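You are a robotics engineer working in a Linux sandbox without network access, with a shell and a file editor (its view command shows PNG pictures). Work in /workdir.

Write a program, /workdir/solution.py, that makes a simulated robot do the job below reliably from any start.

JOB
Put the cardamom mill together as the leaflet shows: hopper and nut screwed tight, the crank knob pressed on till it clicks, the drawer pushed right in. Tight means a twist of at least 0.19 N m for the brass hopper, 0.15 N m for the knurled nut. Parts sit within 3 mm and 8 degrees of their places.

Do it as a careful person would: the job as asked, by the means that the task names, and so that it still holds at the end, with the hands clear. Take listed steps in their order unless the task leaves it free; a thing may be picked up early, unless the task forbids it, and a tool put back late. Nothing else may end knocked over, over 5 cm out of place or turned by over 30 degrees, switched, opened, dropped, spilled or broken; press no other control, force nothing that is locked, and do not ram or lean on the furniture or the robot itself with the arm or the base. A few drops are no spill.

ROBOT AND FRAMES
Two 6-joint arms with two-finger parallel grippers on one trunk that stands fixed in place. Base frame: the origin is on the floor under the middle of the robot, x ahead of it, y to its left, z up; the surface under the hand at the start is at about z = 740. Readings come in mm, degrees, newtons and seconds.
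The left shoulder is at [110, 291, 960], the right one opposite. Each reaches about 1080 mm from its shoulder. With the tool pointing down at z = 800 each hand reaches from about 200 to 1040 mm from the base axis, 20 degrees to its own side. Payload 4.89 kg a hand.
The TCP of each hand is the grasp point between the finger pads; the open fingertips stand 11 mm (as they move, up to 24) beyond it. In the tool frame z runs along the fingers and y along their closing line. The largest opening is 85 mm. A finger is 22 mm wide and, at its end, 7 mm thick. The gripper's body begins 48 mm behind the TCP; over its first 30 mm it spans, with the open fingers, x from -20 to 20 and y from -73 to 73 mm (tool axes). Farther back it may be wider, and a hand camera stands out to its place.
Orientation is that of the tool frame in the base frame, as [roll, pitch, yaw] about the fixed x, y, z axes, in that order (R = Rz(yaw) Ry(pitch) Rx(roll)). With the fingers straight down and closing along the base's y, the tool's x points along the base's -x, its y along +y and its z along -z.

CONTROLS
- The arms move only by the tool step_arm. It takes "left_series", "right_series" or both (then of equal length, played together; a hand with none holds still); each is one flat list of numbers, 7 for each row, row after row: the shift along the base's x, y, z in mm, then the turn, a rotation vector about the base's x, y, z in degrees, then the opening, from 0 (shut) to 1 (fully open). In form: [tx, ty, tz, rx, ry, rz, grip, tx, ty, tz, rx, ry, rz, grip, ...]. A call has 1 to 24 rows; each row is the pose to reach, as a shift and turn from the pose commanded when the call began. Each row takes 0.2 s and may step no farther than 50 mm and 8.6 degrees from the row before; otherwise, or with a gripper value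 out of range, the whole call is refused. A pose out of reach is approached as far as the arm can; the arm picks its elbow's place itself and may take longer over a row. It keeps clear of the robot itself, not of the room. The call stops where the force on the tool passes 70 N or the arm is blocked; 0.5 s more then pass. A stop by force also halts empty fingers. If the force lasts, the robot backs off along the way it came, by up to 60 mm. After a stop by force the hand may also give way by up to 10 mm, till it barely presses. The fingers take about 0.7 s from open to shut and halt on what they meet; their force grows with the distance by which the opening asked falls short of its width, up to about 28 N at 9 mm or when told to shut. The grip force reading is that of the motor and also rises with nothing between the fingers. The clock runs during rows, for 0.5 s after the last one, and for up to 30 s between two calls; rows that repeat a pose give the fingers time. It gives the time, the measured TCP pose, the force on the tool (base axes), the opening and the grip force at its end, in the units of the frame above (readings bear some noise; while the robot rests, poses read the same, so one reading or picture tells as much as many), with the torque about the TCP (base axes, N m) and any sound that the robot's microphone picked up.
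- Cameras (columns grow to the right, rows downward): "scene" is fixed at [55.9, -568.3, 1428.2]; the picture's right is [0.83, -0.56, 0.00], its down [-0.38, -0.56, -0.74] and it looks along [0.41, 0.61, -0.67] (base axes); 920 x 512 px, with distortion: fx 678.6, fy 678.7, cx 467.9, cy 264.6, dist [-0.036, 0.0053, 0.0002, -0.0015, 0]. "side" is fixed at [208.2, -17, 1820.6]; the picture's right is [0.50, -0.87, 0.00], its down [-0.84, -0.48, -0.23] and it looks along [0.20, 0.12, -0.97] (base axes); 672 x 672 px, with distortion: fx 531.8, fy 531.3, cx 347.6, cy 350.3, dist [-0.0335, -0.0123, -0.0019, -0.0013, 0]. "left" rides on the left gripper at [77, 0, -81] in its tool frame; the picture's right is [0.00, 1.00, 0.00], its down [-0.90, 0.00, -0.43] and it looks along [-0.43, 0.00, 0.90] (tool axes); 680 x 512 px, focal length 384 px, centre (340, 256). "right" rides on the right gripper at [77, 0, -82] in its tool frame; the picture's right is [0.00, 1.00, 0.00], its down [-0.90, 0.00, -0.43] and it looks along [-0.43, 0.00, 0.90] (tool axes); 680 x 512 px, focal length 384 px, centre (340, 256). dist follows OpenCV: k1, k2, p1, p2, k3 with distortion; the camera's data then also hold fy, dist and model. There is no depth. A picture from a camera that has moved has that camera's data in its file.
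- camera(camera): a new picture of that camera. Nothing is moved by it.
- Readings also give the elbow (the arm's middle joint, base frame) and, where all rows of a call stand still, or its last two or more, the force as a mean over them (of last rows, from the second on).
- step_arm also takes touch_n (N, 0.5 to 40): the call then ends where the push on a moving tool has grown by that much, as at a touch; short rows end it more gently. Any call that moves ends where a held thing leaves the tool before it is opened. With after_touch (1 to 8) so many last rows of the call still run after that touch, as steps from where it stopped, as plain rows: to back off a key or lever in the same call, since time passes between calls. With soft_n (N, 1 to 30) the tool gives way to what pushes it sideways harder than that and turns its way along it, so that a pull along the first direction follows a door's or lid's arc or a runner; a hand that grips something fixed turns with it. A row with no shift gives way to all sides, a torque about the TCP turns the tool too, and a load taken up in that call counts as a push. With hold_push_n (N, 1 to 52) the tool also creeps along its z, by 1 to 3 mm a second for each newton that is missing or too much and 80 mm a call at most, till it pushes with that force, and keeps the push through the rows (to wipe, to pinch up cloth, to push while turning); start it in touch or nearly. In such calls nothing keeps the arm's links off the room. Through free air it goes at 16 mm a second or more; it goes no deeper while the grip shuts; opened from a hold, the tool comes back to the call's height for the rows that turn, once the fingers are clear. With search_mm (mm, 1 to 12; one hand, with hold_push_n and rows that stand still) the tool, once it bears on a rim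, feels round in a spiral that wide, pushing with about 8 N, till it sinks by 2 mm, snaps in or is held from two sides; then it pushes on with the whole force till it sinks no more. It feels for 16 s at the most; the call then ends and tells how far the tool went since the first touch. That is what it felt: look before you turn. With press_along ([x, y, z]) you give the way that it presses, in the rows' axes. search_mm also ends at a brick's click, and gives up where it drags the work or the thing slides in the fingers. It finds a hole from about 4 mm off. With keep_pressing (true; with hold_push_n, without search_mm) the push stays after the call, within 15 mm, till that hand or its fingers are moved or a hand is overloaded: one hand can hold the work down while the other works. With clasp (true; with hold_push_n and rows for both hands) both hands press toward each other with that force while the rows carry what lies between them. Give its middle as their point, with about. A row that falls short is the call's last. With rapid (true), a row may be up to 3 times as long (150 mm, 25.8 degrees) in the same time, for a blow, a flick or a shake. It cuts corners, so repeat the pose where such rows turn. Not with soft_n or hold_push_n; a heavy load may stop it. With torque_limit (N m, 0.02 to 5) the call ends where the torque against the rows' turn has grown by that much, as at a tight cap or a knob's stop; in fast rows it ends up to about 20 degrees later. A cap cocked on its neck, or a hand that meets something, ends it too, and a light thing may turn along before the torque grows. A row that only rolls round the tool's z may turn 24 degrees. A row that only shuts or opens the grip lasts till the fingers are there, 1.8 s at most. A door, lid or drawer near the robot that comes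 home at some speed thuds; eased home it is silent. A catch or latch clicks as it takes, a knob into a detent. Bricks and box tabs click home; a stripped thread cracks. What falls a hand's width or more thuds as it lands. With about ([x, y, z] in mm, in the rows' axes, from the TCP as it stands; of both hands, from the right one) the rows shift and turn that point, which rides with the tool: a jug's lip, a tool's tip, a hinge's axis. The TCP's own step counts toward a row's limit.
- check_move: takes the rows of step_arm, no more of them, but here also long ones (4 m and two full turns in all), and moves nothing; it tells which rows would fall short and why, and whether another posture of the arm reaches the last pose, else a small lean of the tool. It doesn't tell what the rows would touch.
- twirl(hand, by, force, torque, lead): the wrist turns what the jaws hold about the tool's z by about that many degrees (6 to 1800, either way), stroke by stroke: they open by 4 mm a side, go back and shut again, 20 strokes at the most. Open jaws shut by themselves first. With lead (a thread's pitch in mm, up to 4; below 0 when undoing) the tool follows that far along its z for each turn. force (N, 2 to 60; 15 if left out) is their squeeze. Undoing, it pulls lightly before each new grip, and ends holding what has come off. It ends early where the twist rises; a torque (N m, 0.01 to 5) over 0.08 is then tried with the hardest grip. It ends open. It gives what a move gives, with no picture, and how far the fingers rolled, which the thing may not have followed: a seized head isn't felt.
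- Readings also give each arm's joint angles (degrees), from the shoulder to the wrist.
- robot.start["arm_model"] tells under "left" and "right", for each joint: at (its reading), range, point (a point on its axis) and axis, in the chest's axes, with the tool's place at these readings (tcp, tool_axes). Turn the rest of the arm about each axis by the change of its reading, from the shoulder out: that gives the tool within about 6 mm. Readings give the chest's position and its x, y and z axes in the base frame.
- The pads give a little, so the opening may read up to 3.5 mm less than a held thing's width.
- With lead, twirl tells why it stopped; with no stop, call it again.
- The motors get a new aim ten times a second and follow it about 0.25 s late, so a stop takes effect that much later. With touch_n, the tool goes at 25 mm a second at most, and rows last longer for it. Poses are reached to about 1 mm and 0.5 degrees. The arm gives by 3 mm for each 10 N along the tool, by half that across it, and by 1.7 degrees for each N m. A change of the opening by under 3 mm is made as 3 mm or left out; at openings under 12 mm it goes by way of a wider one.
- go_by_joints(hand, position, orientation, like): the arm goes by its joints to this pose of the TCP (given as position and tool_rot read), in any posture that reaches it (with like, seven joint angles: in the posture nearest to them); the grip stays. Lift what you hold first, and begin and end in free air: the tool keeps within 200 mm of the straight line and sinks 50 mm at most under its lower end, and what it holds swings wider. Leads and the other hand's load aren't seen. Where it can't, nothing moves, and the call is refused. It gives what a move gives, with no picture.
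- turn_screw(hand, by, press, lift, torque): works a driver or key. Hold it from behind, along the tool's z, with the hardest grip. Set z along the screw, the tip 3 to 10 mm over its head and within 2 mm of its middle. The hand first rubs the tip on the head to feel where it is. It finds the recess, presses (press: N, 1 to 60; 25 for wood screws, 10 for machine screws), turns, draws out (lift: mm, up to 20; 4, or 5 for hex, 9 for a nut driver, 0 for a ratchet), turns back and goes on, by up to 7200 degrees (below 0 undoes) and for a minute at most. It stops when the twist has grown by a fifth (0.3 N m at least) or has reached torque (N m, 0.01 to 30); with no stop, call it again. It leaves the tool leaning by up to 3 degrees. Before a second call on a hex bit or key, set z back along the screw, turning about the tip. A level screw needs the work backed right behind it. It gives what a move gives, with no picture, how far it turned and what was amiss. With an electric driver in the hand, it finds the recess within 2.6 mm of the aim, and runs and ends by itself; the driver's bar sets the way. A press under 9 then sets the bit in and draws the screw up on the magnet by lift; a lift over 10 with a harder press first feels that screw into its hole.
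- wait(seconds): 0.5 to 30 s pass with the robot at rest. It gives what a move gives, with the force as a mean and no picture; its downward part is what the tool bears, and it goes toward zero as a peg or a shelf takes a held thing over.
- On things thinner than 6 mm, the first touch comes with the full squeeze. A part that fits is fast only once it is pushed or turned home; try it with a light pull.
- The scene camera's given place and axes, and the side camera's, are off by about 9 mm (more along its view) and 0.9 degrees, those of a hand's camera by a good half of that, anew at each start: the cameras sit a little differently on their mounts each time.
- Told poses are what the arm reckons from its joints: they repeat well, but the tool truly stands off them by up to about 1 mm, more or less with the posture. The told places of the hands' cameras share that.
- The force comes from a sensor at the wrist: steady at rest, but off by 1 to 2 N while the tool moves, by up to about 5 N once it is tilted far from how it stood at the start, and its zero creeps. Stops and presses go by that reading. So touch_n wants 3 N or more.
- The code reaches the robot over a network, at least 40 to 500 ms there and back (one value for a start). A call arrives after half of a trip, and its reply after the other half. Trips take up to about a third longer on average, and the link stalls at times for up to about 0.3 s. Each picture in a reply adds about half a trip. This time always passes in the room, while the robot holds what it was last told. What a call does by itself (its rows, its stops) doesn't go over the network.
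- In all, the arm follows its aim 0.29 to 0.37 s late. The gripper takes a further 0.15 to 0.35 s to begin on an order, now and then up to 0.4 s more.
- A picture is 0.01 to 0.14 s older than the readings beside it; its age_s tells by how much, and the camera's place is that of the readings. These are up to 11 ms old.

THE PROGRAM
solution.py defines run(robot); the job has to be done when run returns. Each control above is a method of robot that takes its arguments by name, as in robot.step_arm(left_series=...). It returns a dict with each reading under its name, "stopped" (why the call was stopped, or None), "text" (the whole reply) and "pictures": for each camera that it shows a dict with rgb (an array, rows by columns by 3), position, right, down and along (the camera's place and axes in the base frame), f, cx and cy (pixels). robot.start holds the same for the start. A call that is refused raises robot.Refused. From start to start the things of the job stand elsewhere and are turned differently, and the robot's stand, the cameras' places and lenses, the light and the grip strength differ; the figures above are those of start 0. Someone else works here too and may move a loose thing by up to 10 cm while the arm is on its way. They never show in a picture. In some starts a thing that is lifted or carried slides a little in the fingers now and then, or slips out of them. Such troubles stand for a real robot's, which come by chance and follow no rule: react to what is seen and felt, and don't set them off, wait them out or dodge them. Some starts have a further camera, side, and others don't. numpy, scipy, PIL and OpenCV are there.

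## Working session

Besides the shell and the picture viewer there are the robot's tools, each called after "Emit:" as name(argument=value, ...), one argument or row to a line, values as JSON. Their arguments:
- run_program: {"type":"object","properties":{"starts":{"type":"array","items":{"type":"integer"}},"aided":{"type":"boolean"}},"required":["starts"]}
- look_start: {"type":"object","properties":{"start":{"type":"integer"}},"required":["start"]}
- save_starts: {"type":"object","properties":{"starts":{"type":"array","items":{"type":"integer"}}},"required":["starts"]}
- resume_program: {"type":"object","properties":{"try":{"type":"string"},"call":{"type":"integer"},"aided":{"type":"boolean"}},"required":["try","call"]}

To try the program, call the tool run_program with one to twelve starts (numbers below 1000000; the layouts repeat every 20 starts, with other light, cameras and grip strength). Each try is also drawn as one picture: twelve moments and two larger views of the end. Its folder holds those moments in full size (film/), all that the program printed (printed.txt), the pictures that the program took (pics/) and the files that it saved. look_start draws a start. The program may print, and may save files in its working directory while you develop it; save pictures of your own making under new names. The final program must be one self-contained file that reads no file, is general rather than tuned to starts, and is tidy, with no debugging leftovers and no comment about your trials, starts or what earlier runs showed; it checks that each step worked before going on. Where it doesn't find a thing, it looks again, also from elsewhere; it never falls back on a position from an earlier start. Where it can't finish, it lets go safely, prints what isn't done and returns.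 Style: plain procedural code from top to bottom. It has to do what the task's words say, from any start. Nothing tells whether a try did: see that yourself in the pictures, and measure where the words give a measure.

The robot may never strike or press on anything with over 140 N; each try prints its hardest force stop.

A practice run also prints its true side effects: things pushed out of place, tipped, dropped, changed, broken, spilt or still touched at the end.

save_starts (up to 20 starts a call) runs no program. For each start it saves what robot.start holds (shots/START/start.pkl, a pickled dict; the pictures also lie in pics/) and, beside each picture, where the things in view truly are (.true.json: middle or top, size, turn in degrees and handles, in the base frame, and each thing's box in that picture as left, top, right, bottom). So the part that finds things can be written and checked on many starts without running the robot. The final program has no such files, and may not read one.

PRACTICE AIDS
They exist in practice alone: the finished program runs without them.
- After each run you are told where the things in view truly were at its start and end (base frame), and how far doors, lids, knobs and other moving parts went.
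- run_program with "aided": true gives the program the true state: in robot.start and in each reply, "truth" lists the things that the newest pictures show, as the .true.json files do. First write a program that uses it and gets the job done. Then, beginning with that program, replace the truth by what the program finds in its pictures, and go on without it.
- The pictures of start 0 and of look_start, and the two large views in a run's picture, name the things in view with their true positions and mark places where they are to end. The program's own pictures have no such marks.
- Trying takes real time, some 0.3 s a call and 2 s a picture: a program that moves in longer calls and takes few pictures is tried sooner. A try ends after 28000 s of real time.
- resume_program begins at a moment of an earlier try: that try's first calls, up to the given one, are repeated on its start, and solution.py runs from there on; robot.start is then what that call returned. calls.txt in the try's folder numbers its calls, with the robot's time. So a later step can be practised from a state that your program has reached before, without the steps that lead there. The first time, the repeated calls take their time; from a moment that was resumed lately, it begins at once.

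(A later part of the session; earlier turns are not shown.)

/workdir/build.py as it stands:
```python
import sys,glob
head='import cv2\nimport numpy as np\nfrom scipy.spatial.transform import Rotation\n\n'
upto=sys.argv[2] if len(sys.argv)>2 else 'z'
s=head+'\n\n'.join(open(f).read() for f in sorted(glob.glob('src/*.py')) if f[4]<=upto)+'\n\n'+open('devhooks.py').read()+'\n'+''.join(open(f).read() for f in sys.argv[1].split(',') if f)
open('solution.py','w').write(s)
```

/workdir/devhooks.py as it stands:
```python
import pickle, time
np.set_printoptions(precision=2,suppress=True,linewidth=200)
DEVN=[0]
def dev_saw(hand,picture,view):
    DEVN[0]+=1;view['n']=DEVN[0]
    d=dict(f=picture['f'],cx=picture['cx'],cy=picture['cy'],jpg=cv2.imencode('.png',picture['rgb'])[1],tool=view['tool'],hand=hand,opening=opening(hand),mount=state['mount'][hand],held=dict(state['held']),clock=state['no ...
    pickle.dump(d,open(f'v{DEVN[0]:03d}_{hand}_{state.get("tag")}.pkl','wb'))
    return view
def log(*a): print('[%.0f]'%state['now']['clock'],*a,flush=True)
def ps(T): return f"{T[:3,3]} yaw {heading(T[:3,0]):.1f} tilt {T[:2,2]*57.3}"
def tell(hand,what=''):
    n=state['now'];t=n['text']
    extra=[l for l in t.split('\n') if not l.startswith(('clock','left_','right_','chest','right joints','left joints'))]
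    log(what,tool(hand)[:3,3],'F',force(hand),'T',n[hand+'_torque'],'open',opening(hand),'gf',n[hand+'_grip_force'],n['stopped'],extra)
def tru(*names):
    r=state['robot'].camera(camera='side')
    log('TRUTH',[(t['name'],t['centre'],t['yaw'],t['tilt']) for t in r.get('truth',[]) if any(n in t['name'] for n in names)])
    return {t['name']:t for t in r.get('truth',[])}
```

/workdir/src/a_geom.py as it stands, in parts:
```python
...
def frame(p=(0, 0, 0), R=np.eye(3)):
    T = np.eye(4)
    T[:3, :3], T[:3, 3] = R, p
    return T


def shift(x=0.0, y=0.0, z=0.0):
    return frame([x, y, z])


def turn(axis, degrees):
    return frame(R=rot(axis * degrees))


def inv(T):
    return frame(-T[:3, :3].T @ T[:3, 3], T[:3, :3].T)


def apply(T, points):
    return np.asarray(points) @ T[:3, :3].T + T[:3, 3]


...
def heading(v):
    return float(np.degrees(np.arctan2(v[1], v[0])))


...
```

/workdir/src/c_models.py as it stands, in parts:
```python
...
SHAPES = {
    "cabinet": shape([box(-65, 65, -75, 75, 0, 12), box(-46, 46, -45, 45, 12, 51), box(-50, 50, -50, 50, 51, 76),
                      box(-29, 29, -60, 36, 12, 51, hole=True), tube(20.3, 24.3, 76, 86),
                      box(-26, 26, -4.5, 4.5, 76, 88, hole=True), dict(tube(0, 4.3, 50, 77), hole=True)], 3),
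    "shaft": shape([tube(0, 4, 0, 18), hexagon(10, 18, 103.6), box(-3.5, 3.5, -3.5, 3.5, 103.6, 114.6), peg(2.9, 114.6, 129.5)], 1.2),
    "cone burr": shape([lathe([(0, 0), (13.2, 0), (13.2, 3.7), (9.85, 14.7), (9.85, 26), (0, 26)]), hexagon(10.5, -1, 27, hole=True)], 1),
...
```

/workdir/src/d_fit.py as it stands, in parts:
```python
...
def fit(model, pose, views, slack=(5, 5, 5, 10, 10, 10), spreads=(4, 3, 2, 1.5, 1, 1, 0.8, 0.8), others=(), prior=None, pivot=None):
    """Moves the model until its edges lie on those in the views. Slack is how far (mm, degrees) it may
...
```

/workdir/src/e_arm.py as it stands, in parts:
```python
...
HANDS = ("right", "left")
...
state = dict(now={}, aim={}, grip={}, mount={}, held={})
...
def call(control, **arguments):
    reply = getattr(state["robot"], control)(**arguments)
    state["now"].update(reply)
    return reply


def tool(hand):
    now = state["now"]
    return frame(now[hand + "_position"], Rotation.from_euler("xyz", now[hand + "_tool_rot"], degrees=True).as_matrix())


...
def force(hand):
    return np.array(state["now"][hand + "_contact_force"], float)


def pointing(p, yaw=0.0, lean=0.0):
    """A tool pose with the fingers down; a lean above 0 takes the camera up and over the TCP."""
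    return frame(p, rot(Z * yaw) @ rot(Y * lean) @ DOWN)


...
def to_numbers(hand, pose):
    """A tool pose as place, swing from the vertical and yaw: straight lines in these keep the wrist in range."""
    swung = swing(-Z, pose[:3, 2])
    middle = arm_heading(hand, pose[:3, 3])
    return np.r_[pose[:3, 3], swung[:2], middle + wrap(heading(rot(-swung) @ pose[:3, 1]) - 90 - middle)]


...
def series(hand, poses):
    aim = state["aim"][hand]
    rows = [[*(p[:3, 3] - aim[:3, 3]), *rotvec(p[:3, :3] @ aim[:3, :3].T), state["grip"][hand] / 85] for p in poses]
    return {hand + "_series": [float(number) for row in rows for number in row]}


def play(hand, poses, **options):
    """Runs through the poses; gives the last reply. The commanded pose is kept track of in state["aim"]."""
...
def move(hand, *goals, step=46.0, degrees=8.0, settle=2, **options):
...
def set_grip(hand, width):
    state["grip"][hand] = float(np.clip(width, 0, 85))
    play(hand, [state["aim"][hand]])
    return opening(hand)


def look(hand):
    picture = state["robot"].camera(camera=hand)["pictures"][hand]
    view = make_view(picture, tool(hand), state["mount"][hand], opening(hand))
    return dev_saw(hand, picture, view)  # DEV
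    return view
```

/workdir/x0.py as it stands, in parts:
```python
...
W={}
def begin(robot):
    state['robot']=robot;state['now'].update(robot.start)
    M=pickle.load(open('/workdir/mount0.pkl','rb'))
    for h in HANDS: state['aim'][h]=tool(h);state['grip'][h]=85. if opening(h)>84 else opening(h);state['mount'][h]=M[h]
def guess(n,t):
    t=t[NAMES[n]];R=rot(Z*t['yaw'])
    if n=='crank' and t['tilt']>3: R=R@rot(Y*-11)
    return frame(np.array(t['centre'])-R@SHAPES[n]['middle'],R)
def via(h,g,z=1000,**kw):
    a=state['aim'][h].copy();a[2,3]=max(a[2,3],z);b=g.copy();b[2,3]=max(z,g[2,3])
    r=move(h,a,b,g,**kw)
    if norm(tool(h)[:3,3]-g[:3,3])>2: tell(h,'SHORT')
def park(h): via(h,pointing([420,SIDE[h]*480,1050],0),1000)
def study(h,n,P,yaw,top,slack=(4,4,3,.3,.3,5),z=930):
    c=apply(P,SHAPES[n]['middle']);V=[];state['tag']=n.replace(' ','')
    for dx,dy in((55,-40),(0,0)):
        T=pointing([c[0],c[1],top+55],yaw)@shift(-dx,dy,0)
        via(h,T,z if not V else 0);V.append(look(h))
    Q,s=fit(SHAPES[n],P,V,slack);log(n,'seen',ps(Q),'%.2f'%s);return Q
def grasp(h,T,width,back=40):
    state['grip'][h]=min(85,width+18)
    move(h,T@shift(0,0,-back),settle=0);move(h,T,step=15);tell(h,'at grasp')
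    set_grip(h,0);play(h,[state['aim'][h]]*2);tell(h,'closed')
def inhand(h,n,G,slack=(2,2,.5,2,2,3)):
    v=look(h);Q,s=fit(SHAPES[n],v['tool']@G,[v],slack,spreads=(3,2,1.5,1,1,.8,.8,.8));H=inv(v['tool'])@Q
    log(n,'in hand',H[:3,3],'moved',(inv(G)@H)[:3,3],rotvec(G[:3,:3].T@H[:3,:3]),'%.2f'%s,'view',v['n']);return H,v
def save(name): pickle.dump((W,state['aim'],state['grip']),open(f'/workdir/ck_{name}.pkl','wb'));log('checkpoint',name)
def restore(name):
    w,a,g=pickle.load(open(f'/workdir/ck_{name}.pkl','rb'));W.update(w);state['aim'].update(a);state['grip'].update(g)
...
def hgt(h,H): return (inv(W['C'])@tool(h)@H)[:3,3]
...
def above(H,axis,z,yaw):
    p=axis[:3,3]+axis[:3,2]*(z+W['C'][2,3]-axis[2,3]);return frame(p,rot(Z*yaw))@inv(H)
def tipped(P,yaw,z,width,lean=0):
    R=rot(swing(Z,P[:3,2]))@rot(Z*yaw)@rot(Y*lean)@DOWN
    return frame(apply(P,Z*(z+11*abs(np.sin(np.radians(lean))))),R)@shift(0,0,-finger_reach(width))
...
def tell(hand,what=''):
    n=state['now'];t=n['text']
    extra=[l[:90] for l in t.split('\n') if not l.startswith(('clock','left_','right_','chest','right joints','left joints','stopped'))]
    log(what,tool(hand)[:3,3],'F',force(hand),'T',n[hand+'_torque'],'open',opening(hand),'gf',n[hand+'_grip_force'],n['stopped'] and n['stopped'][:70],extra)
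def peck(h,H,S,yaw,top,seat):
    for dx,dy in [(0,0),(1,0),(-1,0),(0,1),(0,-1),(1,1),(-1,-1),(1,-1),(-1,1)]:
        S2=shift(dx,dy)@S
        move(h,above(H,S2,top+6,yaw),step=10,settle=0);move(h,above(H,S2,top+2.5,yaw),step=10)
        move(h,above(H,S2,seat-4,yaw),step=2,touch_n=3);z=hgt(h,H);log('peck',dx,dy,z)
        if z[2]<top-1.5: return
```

Emit:
resume_program(
  try="014_start0",
  call=146,
  aided=true,
)

```text
start 0: the program ran to its end; ended at 570 s after 68 calls; force stops 0; side effects: mill crank is still touched; picture: runs/018_start0/film.png
truly, at the start (base frame, mm): mill cabinet middle [482.0, 92.0, 783.0], turned -84.0 degrees; mill shaft middle [515.0, -83.0, 815.0], turned -90.0 degrees; cone burr middle [578.0, -221.0, 753.0], turned -50.0 degrees; ring burr middle [544.0, 286.0, 761.0], turned -132.0 degrees; bearing ring middle [438.0, 275.0, 757.0], turned -95.0 degrees; hopper lid middle [304.0, 429.0, 755.0], turned -54.0 degrees; crank arm middle [368.0, -220.0, 760.0], turned 47.0 degrees; thick washer middle [365.0, -83.0, 760.0], turned -90.0 degrees; mill drawer middle [268.0, 311.0, 767.0], turned 116.0 degrees; brass hopper middle [508.0, 477.0, 769.0], turned -60.0 degrees; knurled nut middle [429.0, -100.0, 757.0], turned 13.0 degrees; crank knob middle [440.0, -167.0, 767.0], turned 90.0 degrees; leaflet middle [721.0, 98.0, 873.0], turned -83.0 degrees; draining board middle [405.0, -125.0, 753.0], turned -90.0 degrees; bamboo board middle [405.0, 335.0, 745.0], turned -90.0 degrees
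truly, at the end (base frame, mm): mill cabinet middle [483.0, 92.0, 783.0], turned -85.0 degrees; mill shaft middle [482.0, 92.0, 861.0], turned 98.0 degrees; bearing ring middle [482.0, 91.0, 875.0], turned -82.0 degrees; hopper lid middle [482.0, 91.0, 887.0], turned -52.0 degrees; crank arm middle [473.0, 125.0, 912.0], turned 105.0 degrees; thick washer middle [481.0, 92.0, 914.0], turned -92.0 degrees; mill drawer middle [268.0, 311.0, 767.0], turned 116.0 degrees; brass hopper middle [483.0, 92.0, 845.0], turned 10.0 degrees; knurled nut middle [481.0, 92.0, 925.0], turned 114.0 degrees; crank knob middle [440.0, -167.0, 767.0], turned 90.0 degrees; bamboo board middle [405.0, 335.0, 745.0], turned -90.0 degrees; leaflet middle [721.0, 98.0, 873.0], turned -83.0 degrees; draining board middle [405.0, -125.0, 753.0], turned -90.0 degrees
.0, 96.0, 914.0], -79.0, 4), ('knurled nut', [482.0, 96.0, 929.0], 114.0, 2), ('crank knob', [440.0, -167.0, 767.0], 90.0, 0)]
[444] crank [ -2.13  -1.15 160.32] yaw -169.1 tilt [-6.42 -3.39] 0.27408219375731474
[447] fork [458.  171.6 908.9] F [-1.7 -1.   0. ] T [0.08, -0.16, 0.19] open 45.6 gf 0.0 None []
[449] fork [458.  171.7 908.9] F [-1.7 -0.6  0.1] T [0.06, -0.12, 0.15] open 17.6 gf 0.0 None []
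[449] checkpoint fork
[470] twirl [482.3  92.4 949.6] F [ 0.1 -0.1 -0.7] T [0.02, 0.03, 0.0] open 37.2 gf 0.1 None ['fingers rolled: 360.0', 'strokes: 3']
[470]  [458.  171.7 908.9] F [-1.7 -0.8  0. ] T [0.07, -0.13, 0.17] open 17.6 gf 0.0 None ['fingers rolled: 360.0', 'strokes: 3']
[470] [ -1.78  -0.53 182.43] -89.398079901422
[470] TRUTH [('mill cabinet', [483.0, 92.0, 783.0], -85.0, 0), ('mill shaft', [482.0, 93.0, 861.0], 99.0, 1), ('crank arm', [473.0, 127.0, 911.0], 106.0, 2), ('knurled nut', [482.0, 94.0, 928.0], 114.0, 1)]
[503] twirl [482.   90.4 949.1] F [ 0.3  0.6 -0.2] T [-0.09, 0.08, 0.01] open 37.2 gf 0.1 None ['fingers rolled: 360.0', 'strokes: 3']
[503]  [458.  171.7 908.9] F [-1.6 -0.9 -0.1] T [0.06, -0.13, 0.16] open 17.6 gf 0.1 None ['fingers rolled: 360.0', 'strokes: 3']
[503] [  0.1   -0.82 181.94] -89.70628411852351
[503] TRUTH [('mill cabinet', [483.0, 92.0, 783.0], -85.0, 0), ('mill shaft', [482.0, 93.0, 861.0], 98.0, 0), ('crank arm', [473.0, 125.0, 912.0], 105.0, 0), ('knurled nut', [482.0, 93.0, 927.0], 114.0, 0)]
[535] twirl [479.8  90.1 948.1] F [0.8 0.2 0.5] T [-0.04, 0.13, 0.02] open 37.2 gf 0.0 None ['fingers rolled: 360.0', 'strokes: 3']
[535]  [458.  171.7 908.9] F [-1.7 -0.9  0. ] T [0.08, -0.13, 0.18] open 17.6 gf 0.1 None ['fingers rolled: 360.0', 'strokes: 3']
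[535] [  0.11  -2.74 180.95] -89.82042427686872
[535] TRUTH [('mill cabinet', [483.0, 92.0, 783.0], -85.0, 0), ('mill shaft', [482.0, 92.0, 861.0], 98.0, 1), ('crank arm', [473.0, 125.0, 912.0], 105.0, 1), ('knurled nut', [481.0, 92.0, 926.0], 114.0, 1)]
[568] twirl [480.6  89.7 947.5] F [ 0.4  0.2 -0.5] T [-0.03, 0.08, 0.01] open 37.2 gf 0.0 None ['fingers rolled: 360.0', 'strokes: 3']
[568]  [458.  171.7 908.9] F [-1.8 -1.   0.1] T [0.1, -0.14, 0.19] open 17.6 gf 0.0 None ['fingers rolled: 360.0', 'strokes: 3']
[568] [  0.52  -1.72 180.36] -90.13421696445637
[568] TRUTH [('mill cabinet', [483.0, 92.0, 783.0], -85.0, 0), ('mill shaft', [482.0, 92.0, 861.0], 98.0, 1), ('crank arm', [473.0, 125.0, 912.0], 105.0, 0), ('knurled nut', [481.0, 92.0, 925.0], 114.0, 1)]
```

```bash
cd /workdir && cut -c1-330 runs/018_start0/printed.txt; tail -3 runs/018_start0/calls.txt
```

```text
[367] crank [ -2.61   0.45 160.46] yaw -167.9 tilt [-4.98 -4.43] 0.33854862109422373
[367] shaft [(array([-3.84, -0.5 ]), 0.5), (array([-3.22, -0.83]), 0.4), (array([-3.25, -2.92]), 0.3), (array([-1.91, -0.46]), 0.27), (array([3.28, 0.56]), 0.27), (array([2.14, 1.21]), 0.27)] 0.3s
[367] TRUTH [('mill shaft', [483.0, 94.0, 861.0], 106.0, 2), ('crank arm', [473.0, 128.0, 909.0], 106.0, 7)]
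[376] washer seen [364.34 -82.97 758.08] yaw -89.8 tilt [0.08 0.02] 0.70
[382] at grasp [364.5 -82.8 781. ] F [ 0.6 -0.1  0.8] T [0.02, 0.11, 0.0] open 40.4 gf 0.1 None []
[386] closed [364.8 -82.9 781.8] F [ 1.7 -0.5  2.2] T [0.07, 0.12, 0.01] open 22.0 gf 27.8 None []
[388] lifted [364.4 -83.1 810.7] F [ 0.  -0.1 -0.5] T [0.03, 0.01, 0.0] open 22.0 gf 28.1 None []
[392] washer in hand [ 0.44  0.14 23.89] moved [ 0.29  0.24 -0.17] [ 0.17 -1.74  0.01] 0.70 view 5
[392] shaft [(array([-3.64, -0.91]), 0.44), (array([ 0.35, -1.68]), 0.37), (array([-1.83, -2.5 ]), 0.31), (array([ 2.56, -1.63]), 0.27), (array([-3.5 ,  3.92]), 0.26), (array([-0.47, -4.14]), 0.25)] 0.1s
[399] peck 0 0 [ -2.44  -0.3  172.77]
[402] opened [482.6  94.1 936. ] F [0.8 0.3 0.2] T [-0.03, 0.13, 0.03] open 44.9 gf 0.2 None []
[413] nut seen [427.78 -99.74 750.88] yaw 12.9 tilt [-0.1  -0.01] 0.55
[417] at grasp [427.7 -99.5 778.2] F [ 1.1  0.4 -0.2] T [-0.06, 0.18, 0.01] open 44.9 gf 0.2 None []
[420] closed [427.6 -99.4 778.3] F [0.8 0.4 0. ] T [-0.06, 0.14, 0.02] open 25.2 gf 28.0 None []
[422] lifted [427.7 -99.  807.5] F [-0.2 -1.  -1.1] T [0.14, -0.02, 0.0] open 25.2 gf 27.4 None []
[428] nut in hand [ 0.27  0.09 27.95] moved [-0.21  0.68 -0.53] [0.47 1.81 0.  ] 0.55 view 10
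[428] shaft [(array([-3.19, -0.36]), 0.46), (array([ 0.42, -0.49]), 0.37), (array([-2.27, -1.66]), 0.29), (array([-3.23,  0.78]), 0.28), (array([-0.2 , -3.53]), 0.24), (array([ 1.29, -0.03]), 0.23)] 0.1s
[434] peck 0 0 [ -3.74  -0.85 182.82]
[434] checkpoint nut_on
[434] TRUTH [('mill cabinet', [483.0, 92.0, 783.0], -85.0, 0), ('mill shaft', [483.0, 94.0, 861.0], 114.0, 2), ('crank arm', [467.0, 126.0, 910.0], 117.0, 4), ('thick washer', [482.0, 96.0, 914.0], -79.0, 4), ('knurled nut', [482.0, 96.0, 929.0], 114.0, 2), ('crank knob', [440.0, -167.0, 767.0], 90.0, 0)]
[444] crank [ -2.13  -1.15 160.32] yaw -169.1 tilt [-6.42 -3.39] 0.27408219375731474
[447] fork [458.  171.6 908.9] F [-1.7 -1.   0. ] T [0.08, -0.16, 0.19] open 45.6 gf 0.0 None []
[449] fork [458.  171.7 908.9] F [-1.7 -0.6  0.1] T [0.06, -0.12, 0.15] open 17.6 gf 0.0 None []
[449] checkpoint fork
[470] twirl [482.3  92.4 949.6] F [ 0.1 -0.1 -0.7] T [0.02, 0.03, 0.0] open 37.2 gf 0.1 None ['fingers rolled: 360.0', 'strokes: 3']
[470]  [458.  171.7 908.9] F [-1.7 -0.8  0. ] T [0.07, -0.13, 0.17] open 17.6 gf 0.0 None ['fingers rolled: 360.0', 'strokes: 3']
[470] [ -1.78  -0.53 182.43] -89.398079901422
[470] TRUTH [('mill cabinet', [483.0, 92.0, 783.0], -85.0, 0), ('mill shaft', [482.0, 93.0, 861.0], 99.0, 1), ('crank arm', [473.0, 127.0, 911.0], 106.0, 2), ('knurled nut', [482.0, 94.0, 928.0], 114.0, 1)]
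[503] twirl [482.   90.4 949.1] F [ 0.3  0.6 -0.2] T [-0.09, 0.08, 0.01] open 37.2 gf 0.1 None ['fingers rolled: 360.0', 'strokes: 3']
[503]  [458.  171.7 908.9] F [-1.6 -0.9 -0.1] T [0.06, -0.13, 0.16] open 17.6 gf 0.1 None ['fingers rolled: 360.0', 'strokes: 3']
[503] [  0.1   -0.82 181.94] -89.70628411852351
[503] TRUTH [('mill cabinet', [483.0, 92.0, 783.0], -85.0, 0), ('mill shaft', [482.0, 93.0, 861.0], 98.0, 0), ('crank arm', [473.0, 125.0, 912.0], 105.0, 0), ('knurled nut', [482.0, 93.0, 927.0], 114.0, 0)]
[535] twirl [479.8  90.1 948.1] F [0.8 0.2 0.5] T [-0.04, 0.13, 0.02] open 37.2 gf 0.0 None ['fingers rolled: 360.0', 'strokes: 3']
[535]  [458.  171.7 908.9] F [-1.7 -0.9  0. ] T [0.08, -0.13, 0.18] open 17.6 gf 0.1 None ['fingers rolled: 360.0', 'strokes: 3']
[535] [  0.11  -2.74 180.95] -89.82042427686872
[535] TRUTH [('mill cabinet', [483.0, 92.0, 783.0], -85.0, 0), ('mill shaft', [482.0, 92.0, 861.0], 98.0, 1), ('crank arm', [473.0, 125.0, 912.0], 105.0, 1), ('knurled nut', [481.0, 92.0, 926.0], 114.0, 1)]
[568] twirl [480.6  89.7 947.5] F [ 0.4  0.2 -0.5] T [-0.03, 0.08, 0.01] open 37.2 gf 0.0 None ['fingers rolled: 360.0', 'strokes: 3']
[568]  [458.  171.7 908.9] F [-1.8 -1.   0.1] T [0.1, -0.14, 0.19] open 17.6 gf 0.0 None ['fingers rolled: 360.0', 'strokes: 3']
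[568] [  0.52  -1.72 180.36] -90.13421696445637
[568] TRUTH [('mill cabinet', [483.0, 92.0, 783.0], -85.0, 0), ('mill shaft', [482.0, 92.0, 861.0], 98.0, 1), ('crank arm', [473.0, 125.0, 912.0], 105.0, 0), ('knurled nut', [481.0, 92.0, 925.0], 114.0, 1)]
212 568.2 s camera
213 569.0 s camera
214 569.8 s camera
```

```bash
cd /workdir
cat > x10.py <<'EOF'
def run(robot):
    begin(robot);restore('fork');T=W['T'];C=W['C'];h='right';g='left';H=W['H']
    tru('shaft','cabinet','crank arm','nut')
    for k in range(4):
        r=call('twirl',hand=h,by=720,force=20,torque=0.22,lead=1);tell(h,'twirl');tell(g);log(hgt(h,H),to_numbers(h,tool(h))[5]);look(h);look(g)
        tru('shaft','cabinet','crank arm','nut','washer')
        if r['stopped']: break
    state['aim'][h]=tool(h);state['grip'][h]=45
    set_grip(g,45);move(g,state['aim'][g]@shift(0,0,-50));park(g)
    move(h,shift(0,0,60)@state['aim'][h]);look(h)
    tru('shaft','cabinet','crank','nut','washer')
    save('nut')
EOF
python3 build.py x0.py,x10.py
```

```text
(no output)
```

Emit:
resume_program(
  try="018_start0",
  call=214,
  aided=true,
)

```text
start 0: the program ran to its end; ended at 670 s after 16 calls; force stops 0; side effects: none; picture: runs/019_start0/film.png
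truly, at the start (base frame, mm): mill cabinet middle [482.0, 92.0, 783.0], turned -84.0 degrees; mill shaft middle [515.0, -83.0, 815.0], turned -90.0 degrees; cone burr middle [578.0, -221.0, 753.0], turned -50.0 degrees; ring burr middle [544.0, 286.0, 761.0], turned -132.0 degrees; bearing ring middle [438.0, 275.0, 757.0], turned -95.0 degrees; hopper lid middle [304.0, 429.0, 755.0], turned -54.0 degrees; crank arm middle [368.0, -220.0, 760.0], turned 47.0 degrees; thick washer middle [365.0, -83.0, 760.0], turned -90.0 degrees; mill drawer middle [268.0, 311.0, 767.0], turned 116.0 degrees; brass hopper middle [508.0, 477.0, 769.0], turned -60.0 degrees; knurled nut middle [429.0, -100.0, 757.0], turned 13.0 degrees; crank knob middle [440.0, -167.0, 767.0], turned 90.0 degrees; leaflet middle [721.0, 98.0, 873.0], turned -83.0 degrees; draining board middle [405.0, -125.0, 753.0], turned -90.0 degrees; bamboo board middle [405.0, 335.0, 745.0], turned -90.0 degrees
truly, at the end (base frame, mm): mill cabinet middle [482.0, 92.0, 783.0], turned -85.0 degrees; mill shaft middle [482.0, 92.0, 861.0], turned 100.0 degrees; bearing ring middle [481.0, 92.0, 875.0], turned -80.0 degrees; hopper lid middle [481.0, 91.0, 887.0], turned -50.0 degrees; crank arm middle [471.0, 125.0, 912.0], turned 107.0 degrees; thick washer middle [480.0, 92.0, 914.0], turned -90.0 degrees; mill drawer middle [268.0, 311.0, 767.0], turned 116.0 degrees; brass hopper middle [482.0, 92.0, 845.0], turned 10.0 degrees; knurled nut middle [480.0, 92.0, 923.0], turned 58.0 degrees; crank knob middle [440.0, -167.0, 767.0], turned 90.0 degrees; leaflet middle [721.0, 98.0, 873.0], turned -83.0 degrees; bamboo board middle [405.0, 335.0, 745.0], turned -90.0 degrees; draining board middle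 [405.0, -125.0, 753.0], turned -90.0 degrees
[570] TRUTH [('mill cabinet', [483.0, 92.0, 783.0], -85.0, 0), ('mill shaft', [482.0, 92.0, 861.0], 98.0, 1), ('crank arm', [473.0, 125.0, 912.0], 105.0, 0), ('knurled nut', [481.0, 92.0, 925.0], 114.0, 1)]
[625] twirl [479.6  88.7 946. ] F [ 0.2  0.  -0.5] T [-0.01, 0.03, 0.02] open 37.2 gf 0.0 None ['fingers rolled: 720.0', 'strokes: 5']
[625]  [458.2 171.5 909. ] F [-1.9 -0.9 -0.1] T [0.08, -0.15, 0.2] open 17.6 gf 0.0 None ['fingers rolled: 720.0', 'strokes: 5']
[625] [  1.31  -2.86 178.86] -89.9340431575122
[625] TRUTH [('mill cabinet', [482.0, 92.0, 783.0], -85.0, 0), ('mill shaft', [481.0, 91.0, 861.0], 97.0, 1), ('crank arm', [472.0, 123.0, 912.0], 104.0, 1), ('thick washer', [480.0, 90.0, 914.0], -92.0, 1), ('knurled nut', [481.0, 90.0, 923.0], 114.0, 1)]
[654] twirl [479.3  88.9 946.5] F [ 0.3 -0.2  0.2] T [0.03, 0.08, -0.01] open 37.2 gf 0.0 the twist at the wrist rose to the torque asked for ['fingers rolled: 59.0', 'strokes: 2']
[654]  [458.2 171.5 909. ] F [-1.6 -0.9  0.3] T [0.14, -0.14, 0.18] open 17.6 gf 0.0 the twist at the wrist rose to the torque asked for ['fingers rolled: 59.0', 'strokes: 2']
[654] [  1.73  -3.29 179.32] 80.4721551991563
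[654] TRUTH [('mill cabinet', [482.0, 92.0, 783.0], -85.0, 0), ('mill shaft', [482.0, 92.0, 861.0], 100.0, 1), ('crank arm', [471.0, 125.0, 912.0], 107.0, 1), ('thick washer', [480.0, 92.0, 914.0], -90.0, 1), ('knurled nut', [480.0, 92.0, 923.0], 58.0, 1)]
[668] TRUTH [('mill cabinet', [482.0, 92.0, 783.0], -85.0, 0), ('mill shaft', [482.0, 92.0, 861.0], 100.0, 1), ('crank arm', [471.0, 125.0, 912.0], 107.0, 1), ('thick washer', [480.0, 92.0, 914.0], -90.0, 1), ('knurled nut', [480.0, 92.0, 923.0], 58.0, 1), ('crank knob', [440.0, -167.0, 767.0], 90.0, 0)]
[668] checkpoint nut
```

```bash
cd /workdir && cut -c1-430 runs/019_start0/printed.txt; tail -3 runs/019_start0/calls.txt
```

```text
[570] TRUTH [('mill cabinet', [483.0, 92.0, 783.0], -85.0, 0), ('mill shaft', [482.0, 92.0, 861.0], 98.0, 1), ('crank arm', [473.0, 125.0, 912.0], 105.0, 0), ('knurled nut', [481.0, 92.0, 925.0], 114.0, 1)]
[625] twirl [479.6  88.7 946. ] F [ 0.2  0.  -0.5] T [-0.01, 0.03, 0.02] open 37.2 gf 0.0 None ['fingers rolled: 720.0', 'strokes: 5']
[625]  [458.2 171.5 909. ] F [-1.9 -0.9 -0.1] T [0.08, -0.15, 0.2] open 17.6 gf 0.0 None ['fingers rolled: 720.0', 'strokes: 5']
[625] [  1.31  -2.86 178.86] -89.9340431575122
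[625] TRUTH [('mill cabinet', [482.0, 92.0, 783.0], -85.0, 0), ('mill shaft', [481.0, 91.0, 861.0], 97.0, 1), ('crank arm', [472.0, 123.0, 912.0], 104.0, 1), ('thick washer', [480.0, 90.0, 914.0], -92.0, 1), ('knurled nut', [481.0, 90.0, 923.0], 114.0, 1)]
[654] twirl [479.3  88.9 946.5] F [ 0.3 -0.2  0.2] T [0.03, 0.08, -0.01] open 37.2 gf 0.0 the twist at the wrist rose to the torque asked for ['fingers rolled: 59.0', 'strokes: 2']
[654]  [458.2 171.5 909. ] F [-1.6 -0.9  0.3] T [0.14, -0.14, 0.18] open 17.6 gf 0.0 the twist at the wrist rose to the torque asked for ['fingers rolled: 59.0', 'strokes: 2']
[654] [  1.73  -3.29 179.32] 80.4721551991563
[654] TRUTH [('mill cabinet', [482.0, 92.0, 783.0], -85.0, 0), ('mill shaft', [482.0, 92.0, 861.0], 100.0, 1), ('crank arm', [471.0, 125.0, 912.0], 107.0, 1), ('thick washer', [480.0, 92.0, 914.0], -90.0, 1), ('knurled nut', [480.0, 92.0, 923.0], 58.0, 1)]
[668] TRUTH [('mill cabinet', [482.0, 92.0, 783.0], -85.0, 0), ('mill shaft', [482.0, 92.0, 861.0], 100.0, 1), ('crank arm', [471.0, 125.0, 912.0], 107.0, 1), ('thick washer', [480.0, 92.0, 914.0], -90.0, 1), ('knurled nut', [480.0, 92.0, 923.0], 58.0, 1), ('crank knob', [440.0, -167.0, 767.0], 90.0, 0)]
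[668] checkpoint nut
228 668.5 s step_arm
229 669.0 s camera
230 669.8 s camera
```

```bash
cd /workdir
cat > x11.py <<'EOF'
def run(robot):
    begin(robot);restore('nut');T=W['T'];C=W['C'];h='right'
    t=tru('shaft','cabinet','crank','nut');T.update(t)
    V=[]
    for yaw in (110,20,-70):
        move(h,pointing(apply(C,Z*235),yaw)@shift(-15));V.append(look(h))
    others=[(SHAPES['nut'],C@shift(0,0,175.5)),(SHAPES['washer'],C@shift(0,0,171.5))]
    res=[fit(SHAPES['crank'],C@shift(dx,dy,160.5)@turn(Z,192),V,(2,2,1,1,1,3),pivot=Z*6,others=others) for dx in(-2,0,2) for dy in (-2,0,2)]
    K,s=max(res,key=lambda r:r[1]);log('crank',ps(inv(C)@K),s);W['crank']=K
    n='knob';P=study(h,n,guess(n,T),0,785,z=1000)
    G=tipped(P,0,18,28);grasp(h,G,28);H=inv(tool(h))@P
    move(h,shift(0,0,30)@G,step=10);tell(h,'lifted')
    pin=K@shift(70);yaw=heading(P[:3,0])
    via(h,above(H,pin,205,yaw)@shift(-25),1000)
    H,v=inhand(h,n,H)
    K2,s=fit(SHAPES['crank'],K,[v],(1,1,.3,.5,.5,1),others=others+[(SHAPES[n],v['tool']@H)]);log('crank',ps(inv(C)@K2),s,apply(K2,[70,0,23])-apply(K,[70,0,23]))
    peck(h,H,pin,yaw,183.5,165);look(h);tru('crank')
    for k in range(7):
        play(h,[shift(0,0,-2)@state['aim'][h]]*3);tell(h,'press');log(hgt(h,H))
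        if force(h)[2]>14: break
    look(h);tru('crank','cabinet')
    set_grip(h,50);move(h,shift(0,0,50)@state['aim'][h]);look(h);tru('crank','cabinet')
    set_grip(h,0);move(h,tipped(pin,0,50,0),step=10);move(h,tipped(pin,0,36,0),step=2,touch_n=4);tell(h,'touch')
    for k in range(14):
        play(h,[shift(0,0,-1.5)@state['aim'][h]]*3);tell(h,'press')
        if force(h)[2]>48 or 'click' in state['now']['text']: break
    print(state['now']['text'])
    tru('crank','cabinet')
    move(h,shift(0,0,60)@state['aim'][h]);look(h);tru('crank','cabinet');save('knob')
EOF
python3 build.py x0.py,x11.py
```

```text
(no output)
```

Emit:
resume_program(
  try="019_start0",
  call=230,
  aided=true,
)

```text
start 0: the program ran to its end; ended at 768 s after 56 calls; force stops 0; side effects: none; picture: runs/020_start0/film.png
truly, at the start (base frame, mm): mill cabinet middle [482.0, 92.0, 783.0], turned -84.0 degrees; mill shaft middle [515.0, -83.0, 815.0], turned -90.0 degrees; cone burr middle [578.0, -221.0, 753.0], turned -50.0 degrees; ring burr middle [544.0, 286.0, 761.0], turned -132.0 degrees; bearing ring middle [438.0, 275.0, 757.0], turned -95.0 degrees; hopper lid middle [304.0, 429.0, 755.0], turned -54.0 degrees; crank arm middle [368.0, -220.0, 760.0], turned 47.0 degrees; thick washer middle [365.0, -83.0, 760.0], turned -90.0 degrees; mill drawer middle [268.0, 311.0, 767.0], turned 116.0 degrees; brass hopper middle [508.0, 477.0, 769.0], turned -60.0 degrees; knurled nut middle [429.0, -100.0, 757.0], turned 13.0 degrees; crank knob middle [440.0, -167.0, 767.0], turned 90.0 degrees; leaflet middle [721.0, 98.0, 873.0], turned -83.0 degrees; draining board middle [405.0, -125.0, 753.0], turned -90.0 degrees; bamboo board middle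 [405.0, 335.0, 745.0], turned -90.0 degrees
truly, at the end (base frame, mm): mill cabinet middle [483.0, 92.0, 783.0], turned -85.0 degrees; mill shaft middle [482.0, 94.0, 861.0], turned 102.0 degrees; bearing ring middle [482.0, 94.0, 875.0], turned -80.0 degrees; hopper lid middle [482.0, 94.0, 887.0], turned -49.0 degrees; crank arm middle [471.0, 127.0, 911.0], turned 108.0 degrees; thick washer middle [481.0, 95.0, 914.0], turned -89.0 degrees; mill drawer middle [268.0, 311.0, 767.0], turned 116.0 degrees; brass hopper middle [483.0, 92.0, 845.0], turned 10.0 degrees; knurled nut middle [482.0, 95.0, 923.0], turned 60.0 degrees; crank knob middle [460.0, 162.0, 921.0], turned 91.0 degrees; bamboo board middle [405.0, 335.0, 745.0], turned -90.0 degrees; leaflet middle [721.0, 98.0, 873.0], turned -83.0 degrees; draining board middle [405.0, -125.0, 753.0], turned -90.0 degrees
.  4.6] T [0.03, 0.1, 0.01] open 0.0 gf 16.8 None []
[743] press [458.9 159.7 961.1] F [0.3 0.3 7.1] T [0.01, 0.11, 0.01] open 0.0 gf 16.6 None []
[745] press [458.4 159.6 961. ] F [0.5 1.5 9. ] T [-0.01, 0.09, 0.03] open 0.0 gf 16.6 None []
[746] press [458.5 159.8 960.8] F [ 0.4  1.3 11. ] T [0.02, 0.1, 0.03] open 0.0 gf 16.0 None []
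[748] press [459.3 160.2 960.6] F [-0.4  1.3 14.7] T [-0.01, 0.14, -0.02] open 0.0 gf 16.0 None []
[750] press [459.  160.4 960.4] F [ 0.1  0.9 16.9] T [-0.02, 0.09, 0.02] open 0.0 gf 16.1 None []
[752] press [459.3 160.5 960.3] F [-0.6  2.3 19.4] T [-0.04, 0.11, -0.01] open 0.0 gf 16.3 None []
[753] press [458.7 160.6 960.3] F [ 0.   2.  22.7] T [-0.02, 0.09, 0.03] open 0.0 gf 16.7 None []
[755] press [459.2 161.  960.1] F [-0.6  1.4 24.6] T [0.0, 0.13, -0.02] open 0.0 gf 16.5 None []
[757] press [459.2 161.  960. ] F [-1.   2.8 26.5] T [-0.01, 0.1, 0.0] open 0.0 gf 16.2 None []
[758] press [459.4 161.2 959.8] F [-1.   2.4 30.5] T [0.02, 0.14, -0.02] open 0.0 gf 16.9 None []
[760] press [459.6 161.3 959.7] F [-1.1  1.9 32.4] T [0.01, 0.14, -0.01] open 0.0 gf 16.7 None []
[762] press [460.  161.3 959.7] F [-1.   1.9 34.5] T [-0.02, 0.15, -0.02] open 0.0 gf 16.5 None []
[764] press [459.5 161.3 959.5] F [-0.2  1.4 38.2] T [-0.01, 0.1, 0.03] open 0.0 gf 17.2 None []
clock: 763.7
left_position: [419.3, 479.9, 1050.4]
left_tool_rot: [179.9, 0.0, -179.9]
left_contact_force: [-0.8, -0.2, -0.5]
left_mean force: [-0.7, -0.13, -0.28]
left_torque: [0.04, -0.09, -0.01]
left_opening: 45.6
left_grip_force: 0.0
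left_joint angles: [-31.0, -20.2, 0.0, 120.1, 99.9, 90.1, -30.9]
left_elbow: [-63.0, 337.9, 1359.1]
right_position: [459.5, 161.3, 959.5]
right_tool_rot: [179.1, 1.5, 179.8]
right_contact_force: [-0.2, 1.4, 38.2]
right_mean force: [0.05, 1.69, 38.11]
right_torque: [-0.01, 0.1, 0.03]
right_opening: 0.0
right_grip_force: 17.2
right_joint angles: [44.7, 30.5, 0.0, 78.6, 110.7, 90.4, 44.8]
right_elbow: [209.0, -263.2, 1326.0]
right joints allow a turn about the tool's z of: [130.0, -220.0]
chest position: [-0.5, -0.1, 960.1]
chest axes: [[1.0, 0.0, 0.0006], [0.0, 1.0, 0.0001], [-0.0006, -0.0001, 1.0]]
[764] TRUTH [('mill cabinet', [483.0, 92.0, 783.0], -85.0, 0), ('crank arm', [471.0, 129.0, 910.0], 107.0, 3), ('crank knob', [460.0, 164.0, 919.0], 91.0, 3)]
[766] TRUTH [('mill cabinet', [483.0, 92.0, 783.0], -85.0, 0), ('crank arm', [471.0, 127.0, 911.0], 108.0, 2), ('crank knob', [460.0, 162.0, 921.0], 91.0, 2)]
[766] checkpoint knob
```

```bash
cd /workdir && cut -c1-330 runs/020_start0/printed.txt; tail -3 runs/020_start0/calls.txt
```

```text
[670] TRUTH [('mill cabinet', [482.0, 92.0, 783.0], -85.0, 0), ('mill shaft', [482.0, 92.0, 861.0], 100.0, 1), ('crank arm', [471.0, 125.0, 912.0], 107.0, 1), ('knurled nut', [480.0, 92.0, 923.0], 58.0, 1), ('crank knob', [440.0, -167.0, 767.0], 90.0, 0)]
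[682] crank [ -0.69  -2.56 160.16] yaw -168.6 tilt [ 0.29 -0.83] 0.5666972719921589
[691] knob seen [ 439.17 -166.5   749.48] yaw 90.1 tilt [ 0.1  -0.07] 0.72
[695] at grasp [ 438.8 -166.4  789.9] F [ 0.9 -0.1  0.5] T [0.01, 0.13, 0.01] open 45.2 gf 0.0 None []
[699] closed [ 438.8 -166.4  790.1] F [ 0.8 -0.1  1. ] T [0.03, 0.13, 0.01] open 27.6 gf 27.6 None []
[701] lifted [ 438.9 -166.3  820.9] F [ 1.1 -0.2  0.2] T [0.01, 0.17, -0.01] open 27.6 gf 28.0 None []
[705] knob in hand [-0.68  1.61 40.34] moved [ 1.7  -0.24  0.28] [ 0.85 -2.41 -0.04] 0.57 view 6
[705] crank [ -0.51  -2.74 160.35] yaw -169.1 tilt [ 0.06 -0.92] 0.6041832622432757 [ 0.44  0.09 -0.1 ]
[713] peck 0 0 [-69.35 -17.02 166.51]
[713] TRUTH [('crank arm', [470.0, 125.0, 911.0], 107.0, 1), ('crank knob', [459.0, 159.0, 924.0], 91.0, 2)]
[716] press [457.6 160.  945.4] F [0.5 1.4 3.4] T [0.0, 0.16, -0.01] open 27.6 gf 28.0 None []
[716] [-70.02 -16.98 165.81]
[718] press [458.4 160.7 944.9] F [0.2 2.1 5.3] T [0.06, 0.17, 0.0] open 27.6 gf 27.9 None []
[718] [-70.7  -16.11 165.31]
[720] press [458.1 160.8 944.5] F [-0.3  4.   7.8] T [0.05, 0.15, 0.01] open 27.6 gf 27.5 None []
[720] [-70.97 -16.31 164.91]
[722] press [458.2 161.  943.1] F [-0.6  3.8  9.9] T [-0.14, 0.14, -0.01] open 27.6 gf 27.5 None ['heard: snap']
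[722] [-70.95 -16.21 163.51]
[723] press [457.9 162.  942.3] F [-0.7  4.  13. ] T [-0.04, 0.15, -0.01] open 27.6 gf 27.9 None []
[723] [-72.11 -16.39 162.71]
[725] press [457.8 162.3 941.9] F [-0.5  5.  15. ] T [-0.03, 0.14, 0.02] open 27.6 gf 28.1 None []
[725] [-72.49 -16.38 162.32]
[725] TRUTH [('mill cabinet', [482.0, 92.0, 783.0], -85.0, 0), ('crank arm', [470.0, 128.0, 910.0], 107.0, 2), ('crank knob', [459.0, 162.0, 920.0], 91.0, 1)]
[731] TRUTH [('mill cabinet', [482.0, 92.0, 783.0], -85.0, 0), ('crank arm', [470.0, 127.0, 911.0], 107.0, 2), ('crank knob', [459.0, 162.0, 921.0], 91.0, 2)]
[740] touch [458.8 158.8 961.8] F [0.5 0.  2.1] T [-0.02, 0.06, 0.01] open 0.0 gf 16.5 stopped in row 9 (right hand): the force on the tool changed by as muc []
[741] press [458.8 159.  961.6] F [0.6 0.  4.6] T [0.03, 0.1, 0.01] open 0.0 gf 16.8 None []
[743] press [458.9 159.7 961.1] F [0.3 0.3 7.1] T [0.01, 0.11, 0.01] open 0.0 gf 16.6 None []
[745] press [458.4 159.6 961. ] F [0.5 1.5 9. ] T [-0.01, 0.09, 0.03] open 0.0 gf 16.6 None []
[746] press [458.5 159.8 960.8] F [ 0.4  1.3 11. ] T [0.02, 0.1, 0.03] open 0.0 gf 16.0 None []
[748] press [459.3 160.2 960.6] F [-0.4  1.3 14.7] T [-0.01, 0.14, -0.02] open 0.0 gf 16.0 None []
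[750] press [459.  160.4 960.4] F [ 0.1  0.9 16.9] T [-0.02, 0.09, 0.02] open 0.0 gf 16.1 None []
[752] press [459.3 160.5 960.3] F [-0.6  2.3 19.4] T [-0.04, 0.11, -0.01] open 0.0 gf 16.3 None []
[753] press [458.7 160.6 960.3] F [ 0.   2.  22.7] T [-0.02, 0.09, 0.03] open 0.0 gf 16.7 None []
[755] press [459.2 161.  960.1] F [-0.6  1.4 24.6] T [0.0, 0.13, -0.02] open 0.0 gf 16.5 None []
[757] press [459.2 161.  960. ] F [-1.   2.8 26.5] T [-0.01, 0.1, 0.0] open 0.0 gf 16.2 None []
[758] press [459.4 161.2 959.8] F [-1.   2.4 30.5] T [0.02, 0.14, -0.02] open 0.0 gf 16.9 None []
[760] press [459.6 161.3 959.7] F [-1.1  1.9 32.4] T [0.01, 0.14, -0.01] open 0.0 gf 16.7 None []
[762] press [460.  161.3 959.7] F [-1.   1.9 34.5] T [-0.02, 0.15, -0.02] open 0.0 gf 16.5 None []
[764] press [459.5 161.3 959.5] F [-0.2  1.4 38.2] T [-0.01, 0.1, 0.03] open 0.0 gf 17.2 None []
clock: 763.7
left_position: [419.3, 479.9, 1050.4]
left_tool_rot: [179.9, 0.0, -179.9]
left_contact_force: [-0.8, -0.2, -0.5]
left_mean force: [-0.7, -0.13, -0.28]
left_torque: [0.04, -0.09, -0.01]
left_opening: 45.6
left_grip_force: 0.0
left_joint angles: [-31.0, -20.2, 0.0, 120.1, 99.9, 90.1, -30.9]
left_elbow: [-63.0, 337.9, 1359.1]
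right_position: [459.5, 161.3, 959.5]
right_tool_rot: [179.1, 1.5, 179.8]
right_contact_force: [-0.2, 1.4, 38.2]
right_mean force: [0.05, 1.69, 38.11]
right_torque: [-0.01, 0.1, 0.03]
right_opening: 0.0
right_grip_force: 17.2
right_joint angles: [44.7, 30.5, 0.0, 78.6, 110.7, 90.4, 44.8]
right_elbow: [209.0, -263.2, 1326.0]
right joints allow a turn about the tool's z of: [130.0, -220.0]
chest position: [-0.5, -0.1, 960.1]
chest axes: [[1.0, 0.0, 0.0006], [0.0, 1.0, 0.0001], [-0.0006, -0.0001, 1.0]]
[764] TRUTH [('mill cabinet', [483.0, 92.0, 783.0], -85.0, 0), ('crank arm', [471.0, 129.0, 910.0], 107.0, 3), ('crank knob', [460.0, 164.0, 919.0], 91.0, 3)]
[766] TRUTH [('mill cabinet', [483.0, 92.0, 783.0], -85.0, 0), ('crank arm', [471.0, 127.0, 911.0], 108.0, 2), ('crank knob', [460.0, 162.0, 921.0], 91.0, 2)]
[766] checkpoint knob
284 766.3 s step_arm
285 766.9 s camera
286 767.6 s camera
```

```bash
cd /workdir
cat > x12.py <<'EOF'
def run(robot):
    begin(robot);restore('knob');T=W['T'];C=W['C'];h='left'
    t=tru('drawer','cabinet','knob');T.update(t);park('right')
    n='drawer';P=guess(n,T);yaw=heading(-P[:3,1]);V=[]
    for hand in HANDS:
      for lean in (0,10,20,30):
        r=robot.check_move(**series(hand,[tipped(P@shift(0,-28),yaw,15,56,lean)]));log(hand,lean,r['text'])
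    G=tipped(P@shift(0,-26),yaw,12,56,25)
    via(h,G@shift(0,0,-70),1000);V.append(look(h));move(h,G@shift(-40,30,-80));V.append(look(h))
    P,s=fit(SHAPES[n],P,V,(3,3,2,1,1,3));log(ps(P),s);yaw=heading(-P[:3,1])
    G=tipped(P@shift(0,-26),yaw,12,56,25);grasp(h,G,57);H=inv(tool(h))@P
    move(h,shift(0,0,30)@G,step=10);tell(h,'lifted')
    via(h,C@shift(0,-105,45)@inv(H),1000)
    H,v=inhand(h,n,H)
    C2,s=fit(SHAPES['cabinet'],C,[v],(2,2,.1,.1,.1,2),others=[(SHAPES[n],v['tool']@H),(SHAPES['hopper'],C@shift(0,0,76))]);log('cab',ps(C2),s);C=C2;W['C']=C
    move(h,C@shift(0,-96,14)@inv(H),step=10);tell(h,'before');look(h)
    move(h,C@shift(0,-40,14)@inv(H),step=3,touch_n=4);tell(h,'in');log(hgt(h,H));look(h)
    set_grip(h,75);move(h,state['aim'][h]@shift(0,0,-50));look(h);tru('drawer','cabinet');set_grip(h,0)
    yaw=heading(-C[:3,1])
    move(h,tipped(C@shift(0,-120),yaw,22,0,25),step=15);look(h)
    move(h,tipped(C@shift(0,-60),yaw,22,0,25),step=3,touch_n=4);tell(h,'pushed');log(hgt(h,shift(0,0,24)));tru('drawer','cabinet')
    for k in range(5):
        play(h,[frame(C[:3,1]*1.5)@state['aim'][h]]*3);tell(h,'press');log(hgt(h,shift(0,0,24)))
    look(h);tru('drawer','cabinet')
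    move(h,frame(C[:3,1]*-30)@state['aim'][h]);look(h);park(h)
    h='right';set_grip(h,75);G=tipped(C,0,95,57,30);log(robot.check_move(**series(h,[G]))['text'])
    save('drawer')
EOF
python3 build.py x0.py,x12.py
```

```text
(no output)
```

Emit:
resume_program(
  try="020_start0",
  call=286,
  aided=true,
)

```text
start 0: the program ran to its end; ended at 855 s after 50 calls; force stops 0; side effects: none; picture: runs/021_start0/film.png
truly, at the start (base frame, mm): mill cabinet middle [482.0, 92.0, 783.0], turned -84.0 degrees; mill shaft middle [515.0, -83.0, 815.0], turned -90.0 degrees; cone burr middle [578.0, -221.0, 753.0], turned -50.0 degrees; ring burr middle [544.0, 286.0, 761.0], turned -132.0 degrees; bearing ring middle [438.0, 275.0, 757.0], turned -95.0 degrees; hopper lid middle [304.0, 429.0, 755.0], turned -54.0 degrees; crank arm middle [368.0, -220.0, 760.0], turned 47.0 degrees; thick washer middle [365.0, -83.0, 760.0], turned -90.0 degrees; mill drawer middle [268.0, 311.0, 767.0], turned 116.0 degrees; brass hopper middle [508.0, 477.0, 769.0], turned -60.0 degrees; knurled nut middle [429.0, -100.0, 757.0], turned 13.0 degrees; crank knob middle [440.0, -167.0, 767.0], turned 90.0 degrees; leaflet middle [721.0, 98.0, 873.0], turned -83.0 degrees; draining board middle [405.0, -125.0, 753.0], turned -90.0 degrees; bamboo board middle [405.0, 335.0, 745.0], turned -90.0 degrees
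truly, at the end (base frame, mm): mill cabinet middle [482.0, 92.0, 783.0], turned -85.0 degrees; hopper lid middle [481.0, 94.0, 887.0], turned -49.0 degrees; crank arm middle [470.0, 127.0, 911.0], turned 109.0 degrees; mill drawer middle [353.0, 157.0, 757.0], turned -33.0 degrees; brass hopper middle [482.0, 92.0, 845.0], turned 10.0 degrees; knurled nut middle [481.0, 95.0, 923.0], turned 60.0 degrees; crank knob middle [458.0, 161.0, 921.0], turned 87.0 degrees; bamboo board middle [405.0, 335.0, 745.0], turned -90.0 degrees
30 every row is in reach
[771] left 0 left hand would fall short: row 1 (row 1: the arm would meet the robot's body; short by 42.0 mm and 3.0 degrees; no clear posture reaches the last pose from here; it does with the tool turned by [-7.0, 13.0, 0.0] degrees about the base axes)
[771] left 10 every row is in reach
[771] left 20 every row is in reach
[771] left 30 every row is in reach
[781] [259.81 307.21 749.74] yaw 116.1 tilt [-0.13  0.28] 0.7410780830434099
[785] at grasp [289.8 322.6 784.3] F [ 0.3 -0.3  1. ] T [0.08, 0.0, 0.0] open 75.7 gf 0.0 None []
[790] closed [289.9 322.6 784.5] F [ 0.1 -0.3  1. ] T [0.08, -0.03, 0.0] open 56.0 gf 27.6 None []
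[792] lifted [290.1 322.6 813.7] F [ 0.2 -0.3 -0.4] T [0.06, 0.02, -0.03] open 56.0 gf 27.7 None []
[797] SHORT [ 321.9  181.1 1000.3] F [-1.   0.5 -0.5] T [-0.07, -0.13, 0.0] open 45.2 gf 0.2 stopped in row 20 (left hand): the held thing left the tool; the comma ['heard: thud']
[797] drawer in hand [15.82 -1.05 45.54] moved [-0.51 -0.27  0.12] [ 0.28 -0.32 -0.34] 0.13 view 3
[797] cab [483.02  91.44 739.23] yaw -85.5 tilt [0.07 0.1 ] 0.6563423267960982
[805] before [354.5  80.2 788.6] F [-1.7 -0.3 -1.1] T [0.04, -0.26, 0.02] open 0.0 gf 21.6 None []
[812] in [409.8  84.8 788.3] F [-2.1  0.  -0.7] T [0.0, -0.31, -0.03] open 0.0 gf 21.1 None []
[812] [ -0.09 -40.25  14.13]
[817] TRUTH [('mill cabinet', [482.0, 92.0, 783.0], -85.0, 0), ('mill drawer', [353.0, 157.0, 757.0], -33.0, 0)]
[830] pushed [413.2  85.2 788. ] F [-2.1  0.1 -1.3] T [-0.02, -0.31, -0.02] open 0.0 gf 20.1 None []
[830] [  0.89 -60.03  26.92]
[830] TRUTH [('mill cabinet', [482.0, 92.0, 783.0], -85.0, 0), ('mill drawer', [353.0, 157.0, 757.0], -33.0, 0)]
[833] press [414.4  85.5 787.9] F [-2.1  0.1 -1.1] T [-0.02, -0.31, -0.02] open 0.0 gf 20.6 None []
[833] [  0.69 -58.81  26.82]
[834] press [415.8  85.9 788. ] F [-2.1 -0.2 -1. ] T [0.0, -0.3, 0.0] open 0.0 gf 19.8 None []
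[834] [  0.4  -57.38  26.92]
[836] press [417.4  86.2 788.2] F [-2.2 -0.4 -1.1] T [0.04, -0.33, 0.0] open 0.0 gf 20.1 None []
[836] [  0.23 -55.76  27.12]
[838] press [418.7  86.7 787.8] F [-2.1 -0.3 -1.1] T [0.02, -0.32, -0.02] open 0.0 gf 20.2 None []
[838] [ -0.17 -54.43  26.73]
[840] press [420.7  86.3 787.8] F [-2.4  0.1 -1.3] T [-0.04, -0.38, -0.04] open 0.0 gf 20.1 None []
[840] [  0.39 -52.47  26.73]
[840] TRUTH [('mill cabinet', [482.0, 92.0, 783.0], -85.0, 0), ('mill drawer', [353.0, 157.0, 757.0], -33.0, 0)]
[854] every row is in reach
[854] checkpoint drawer
```

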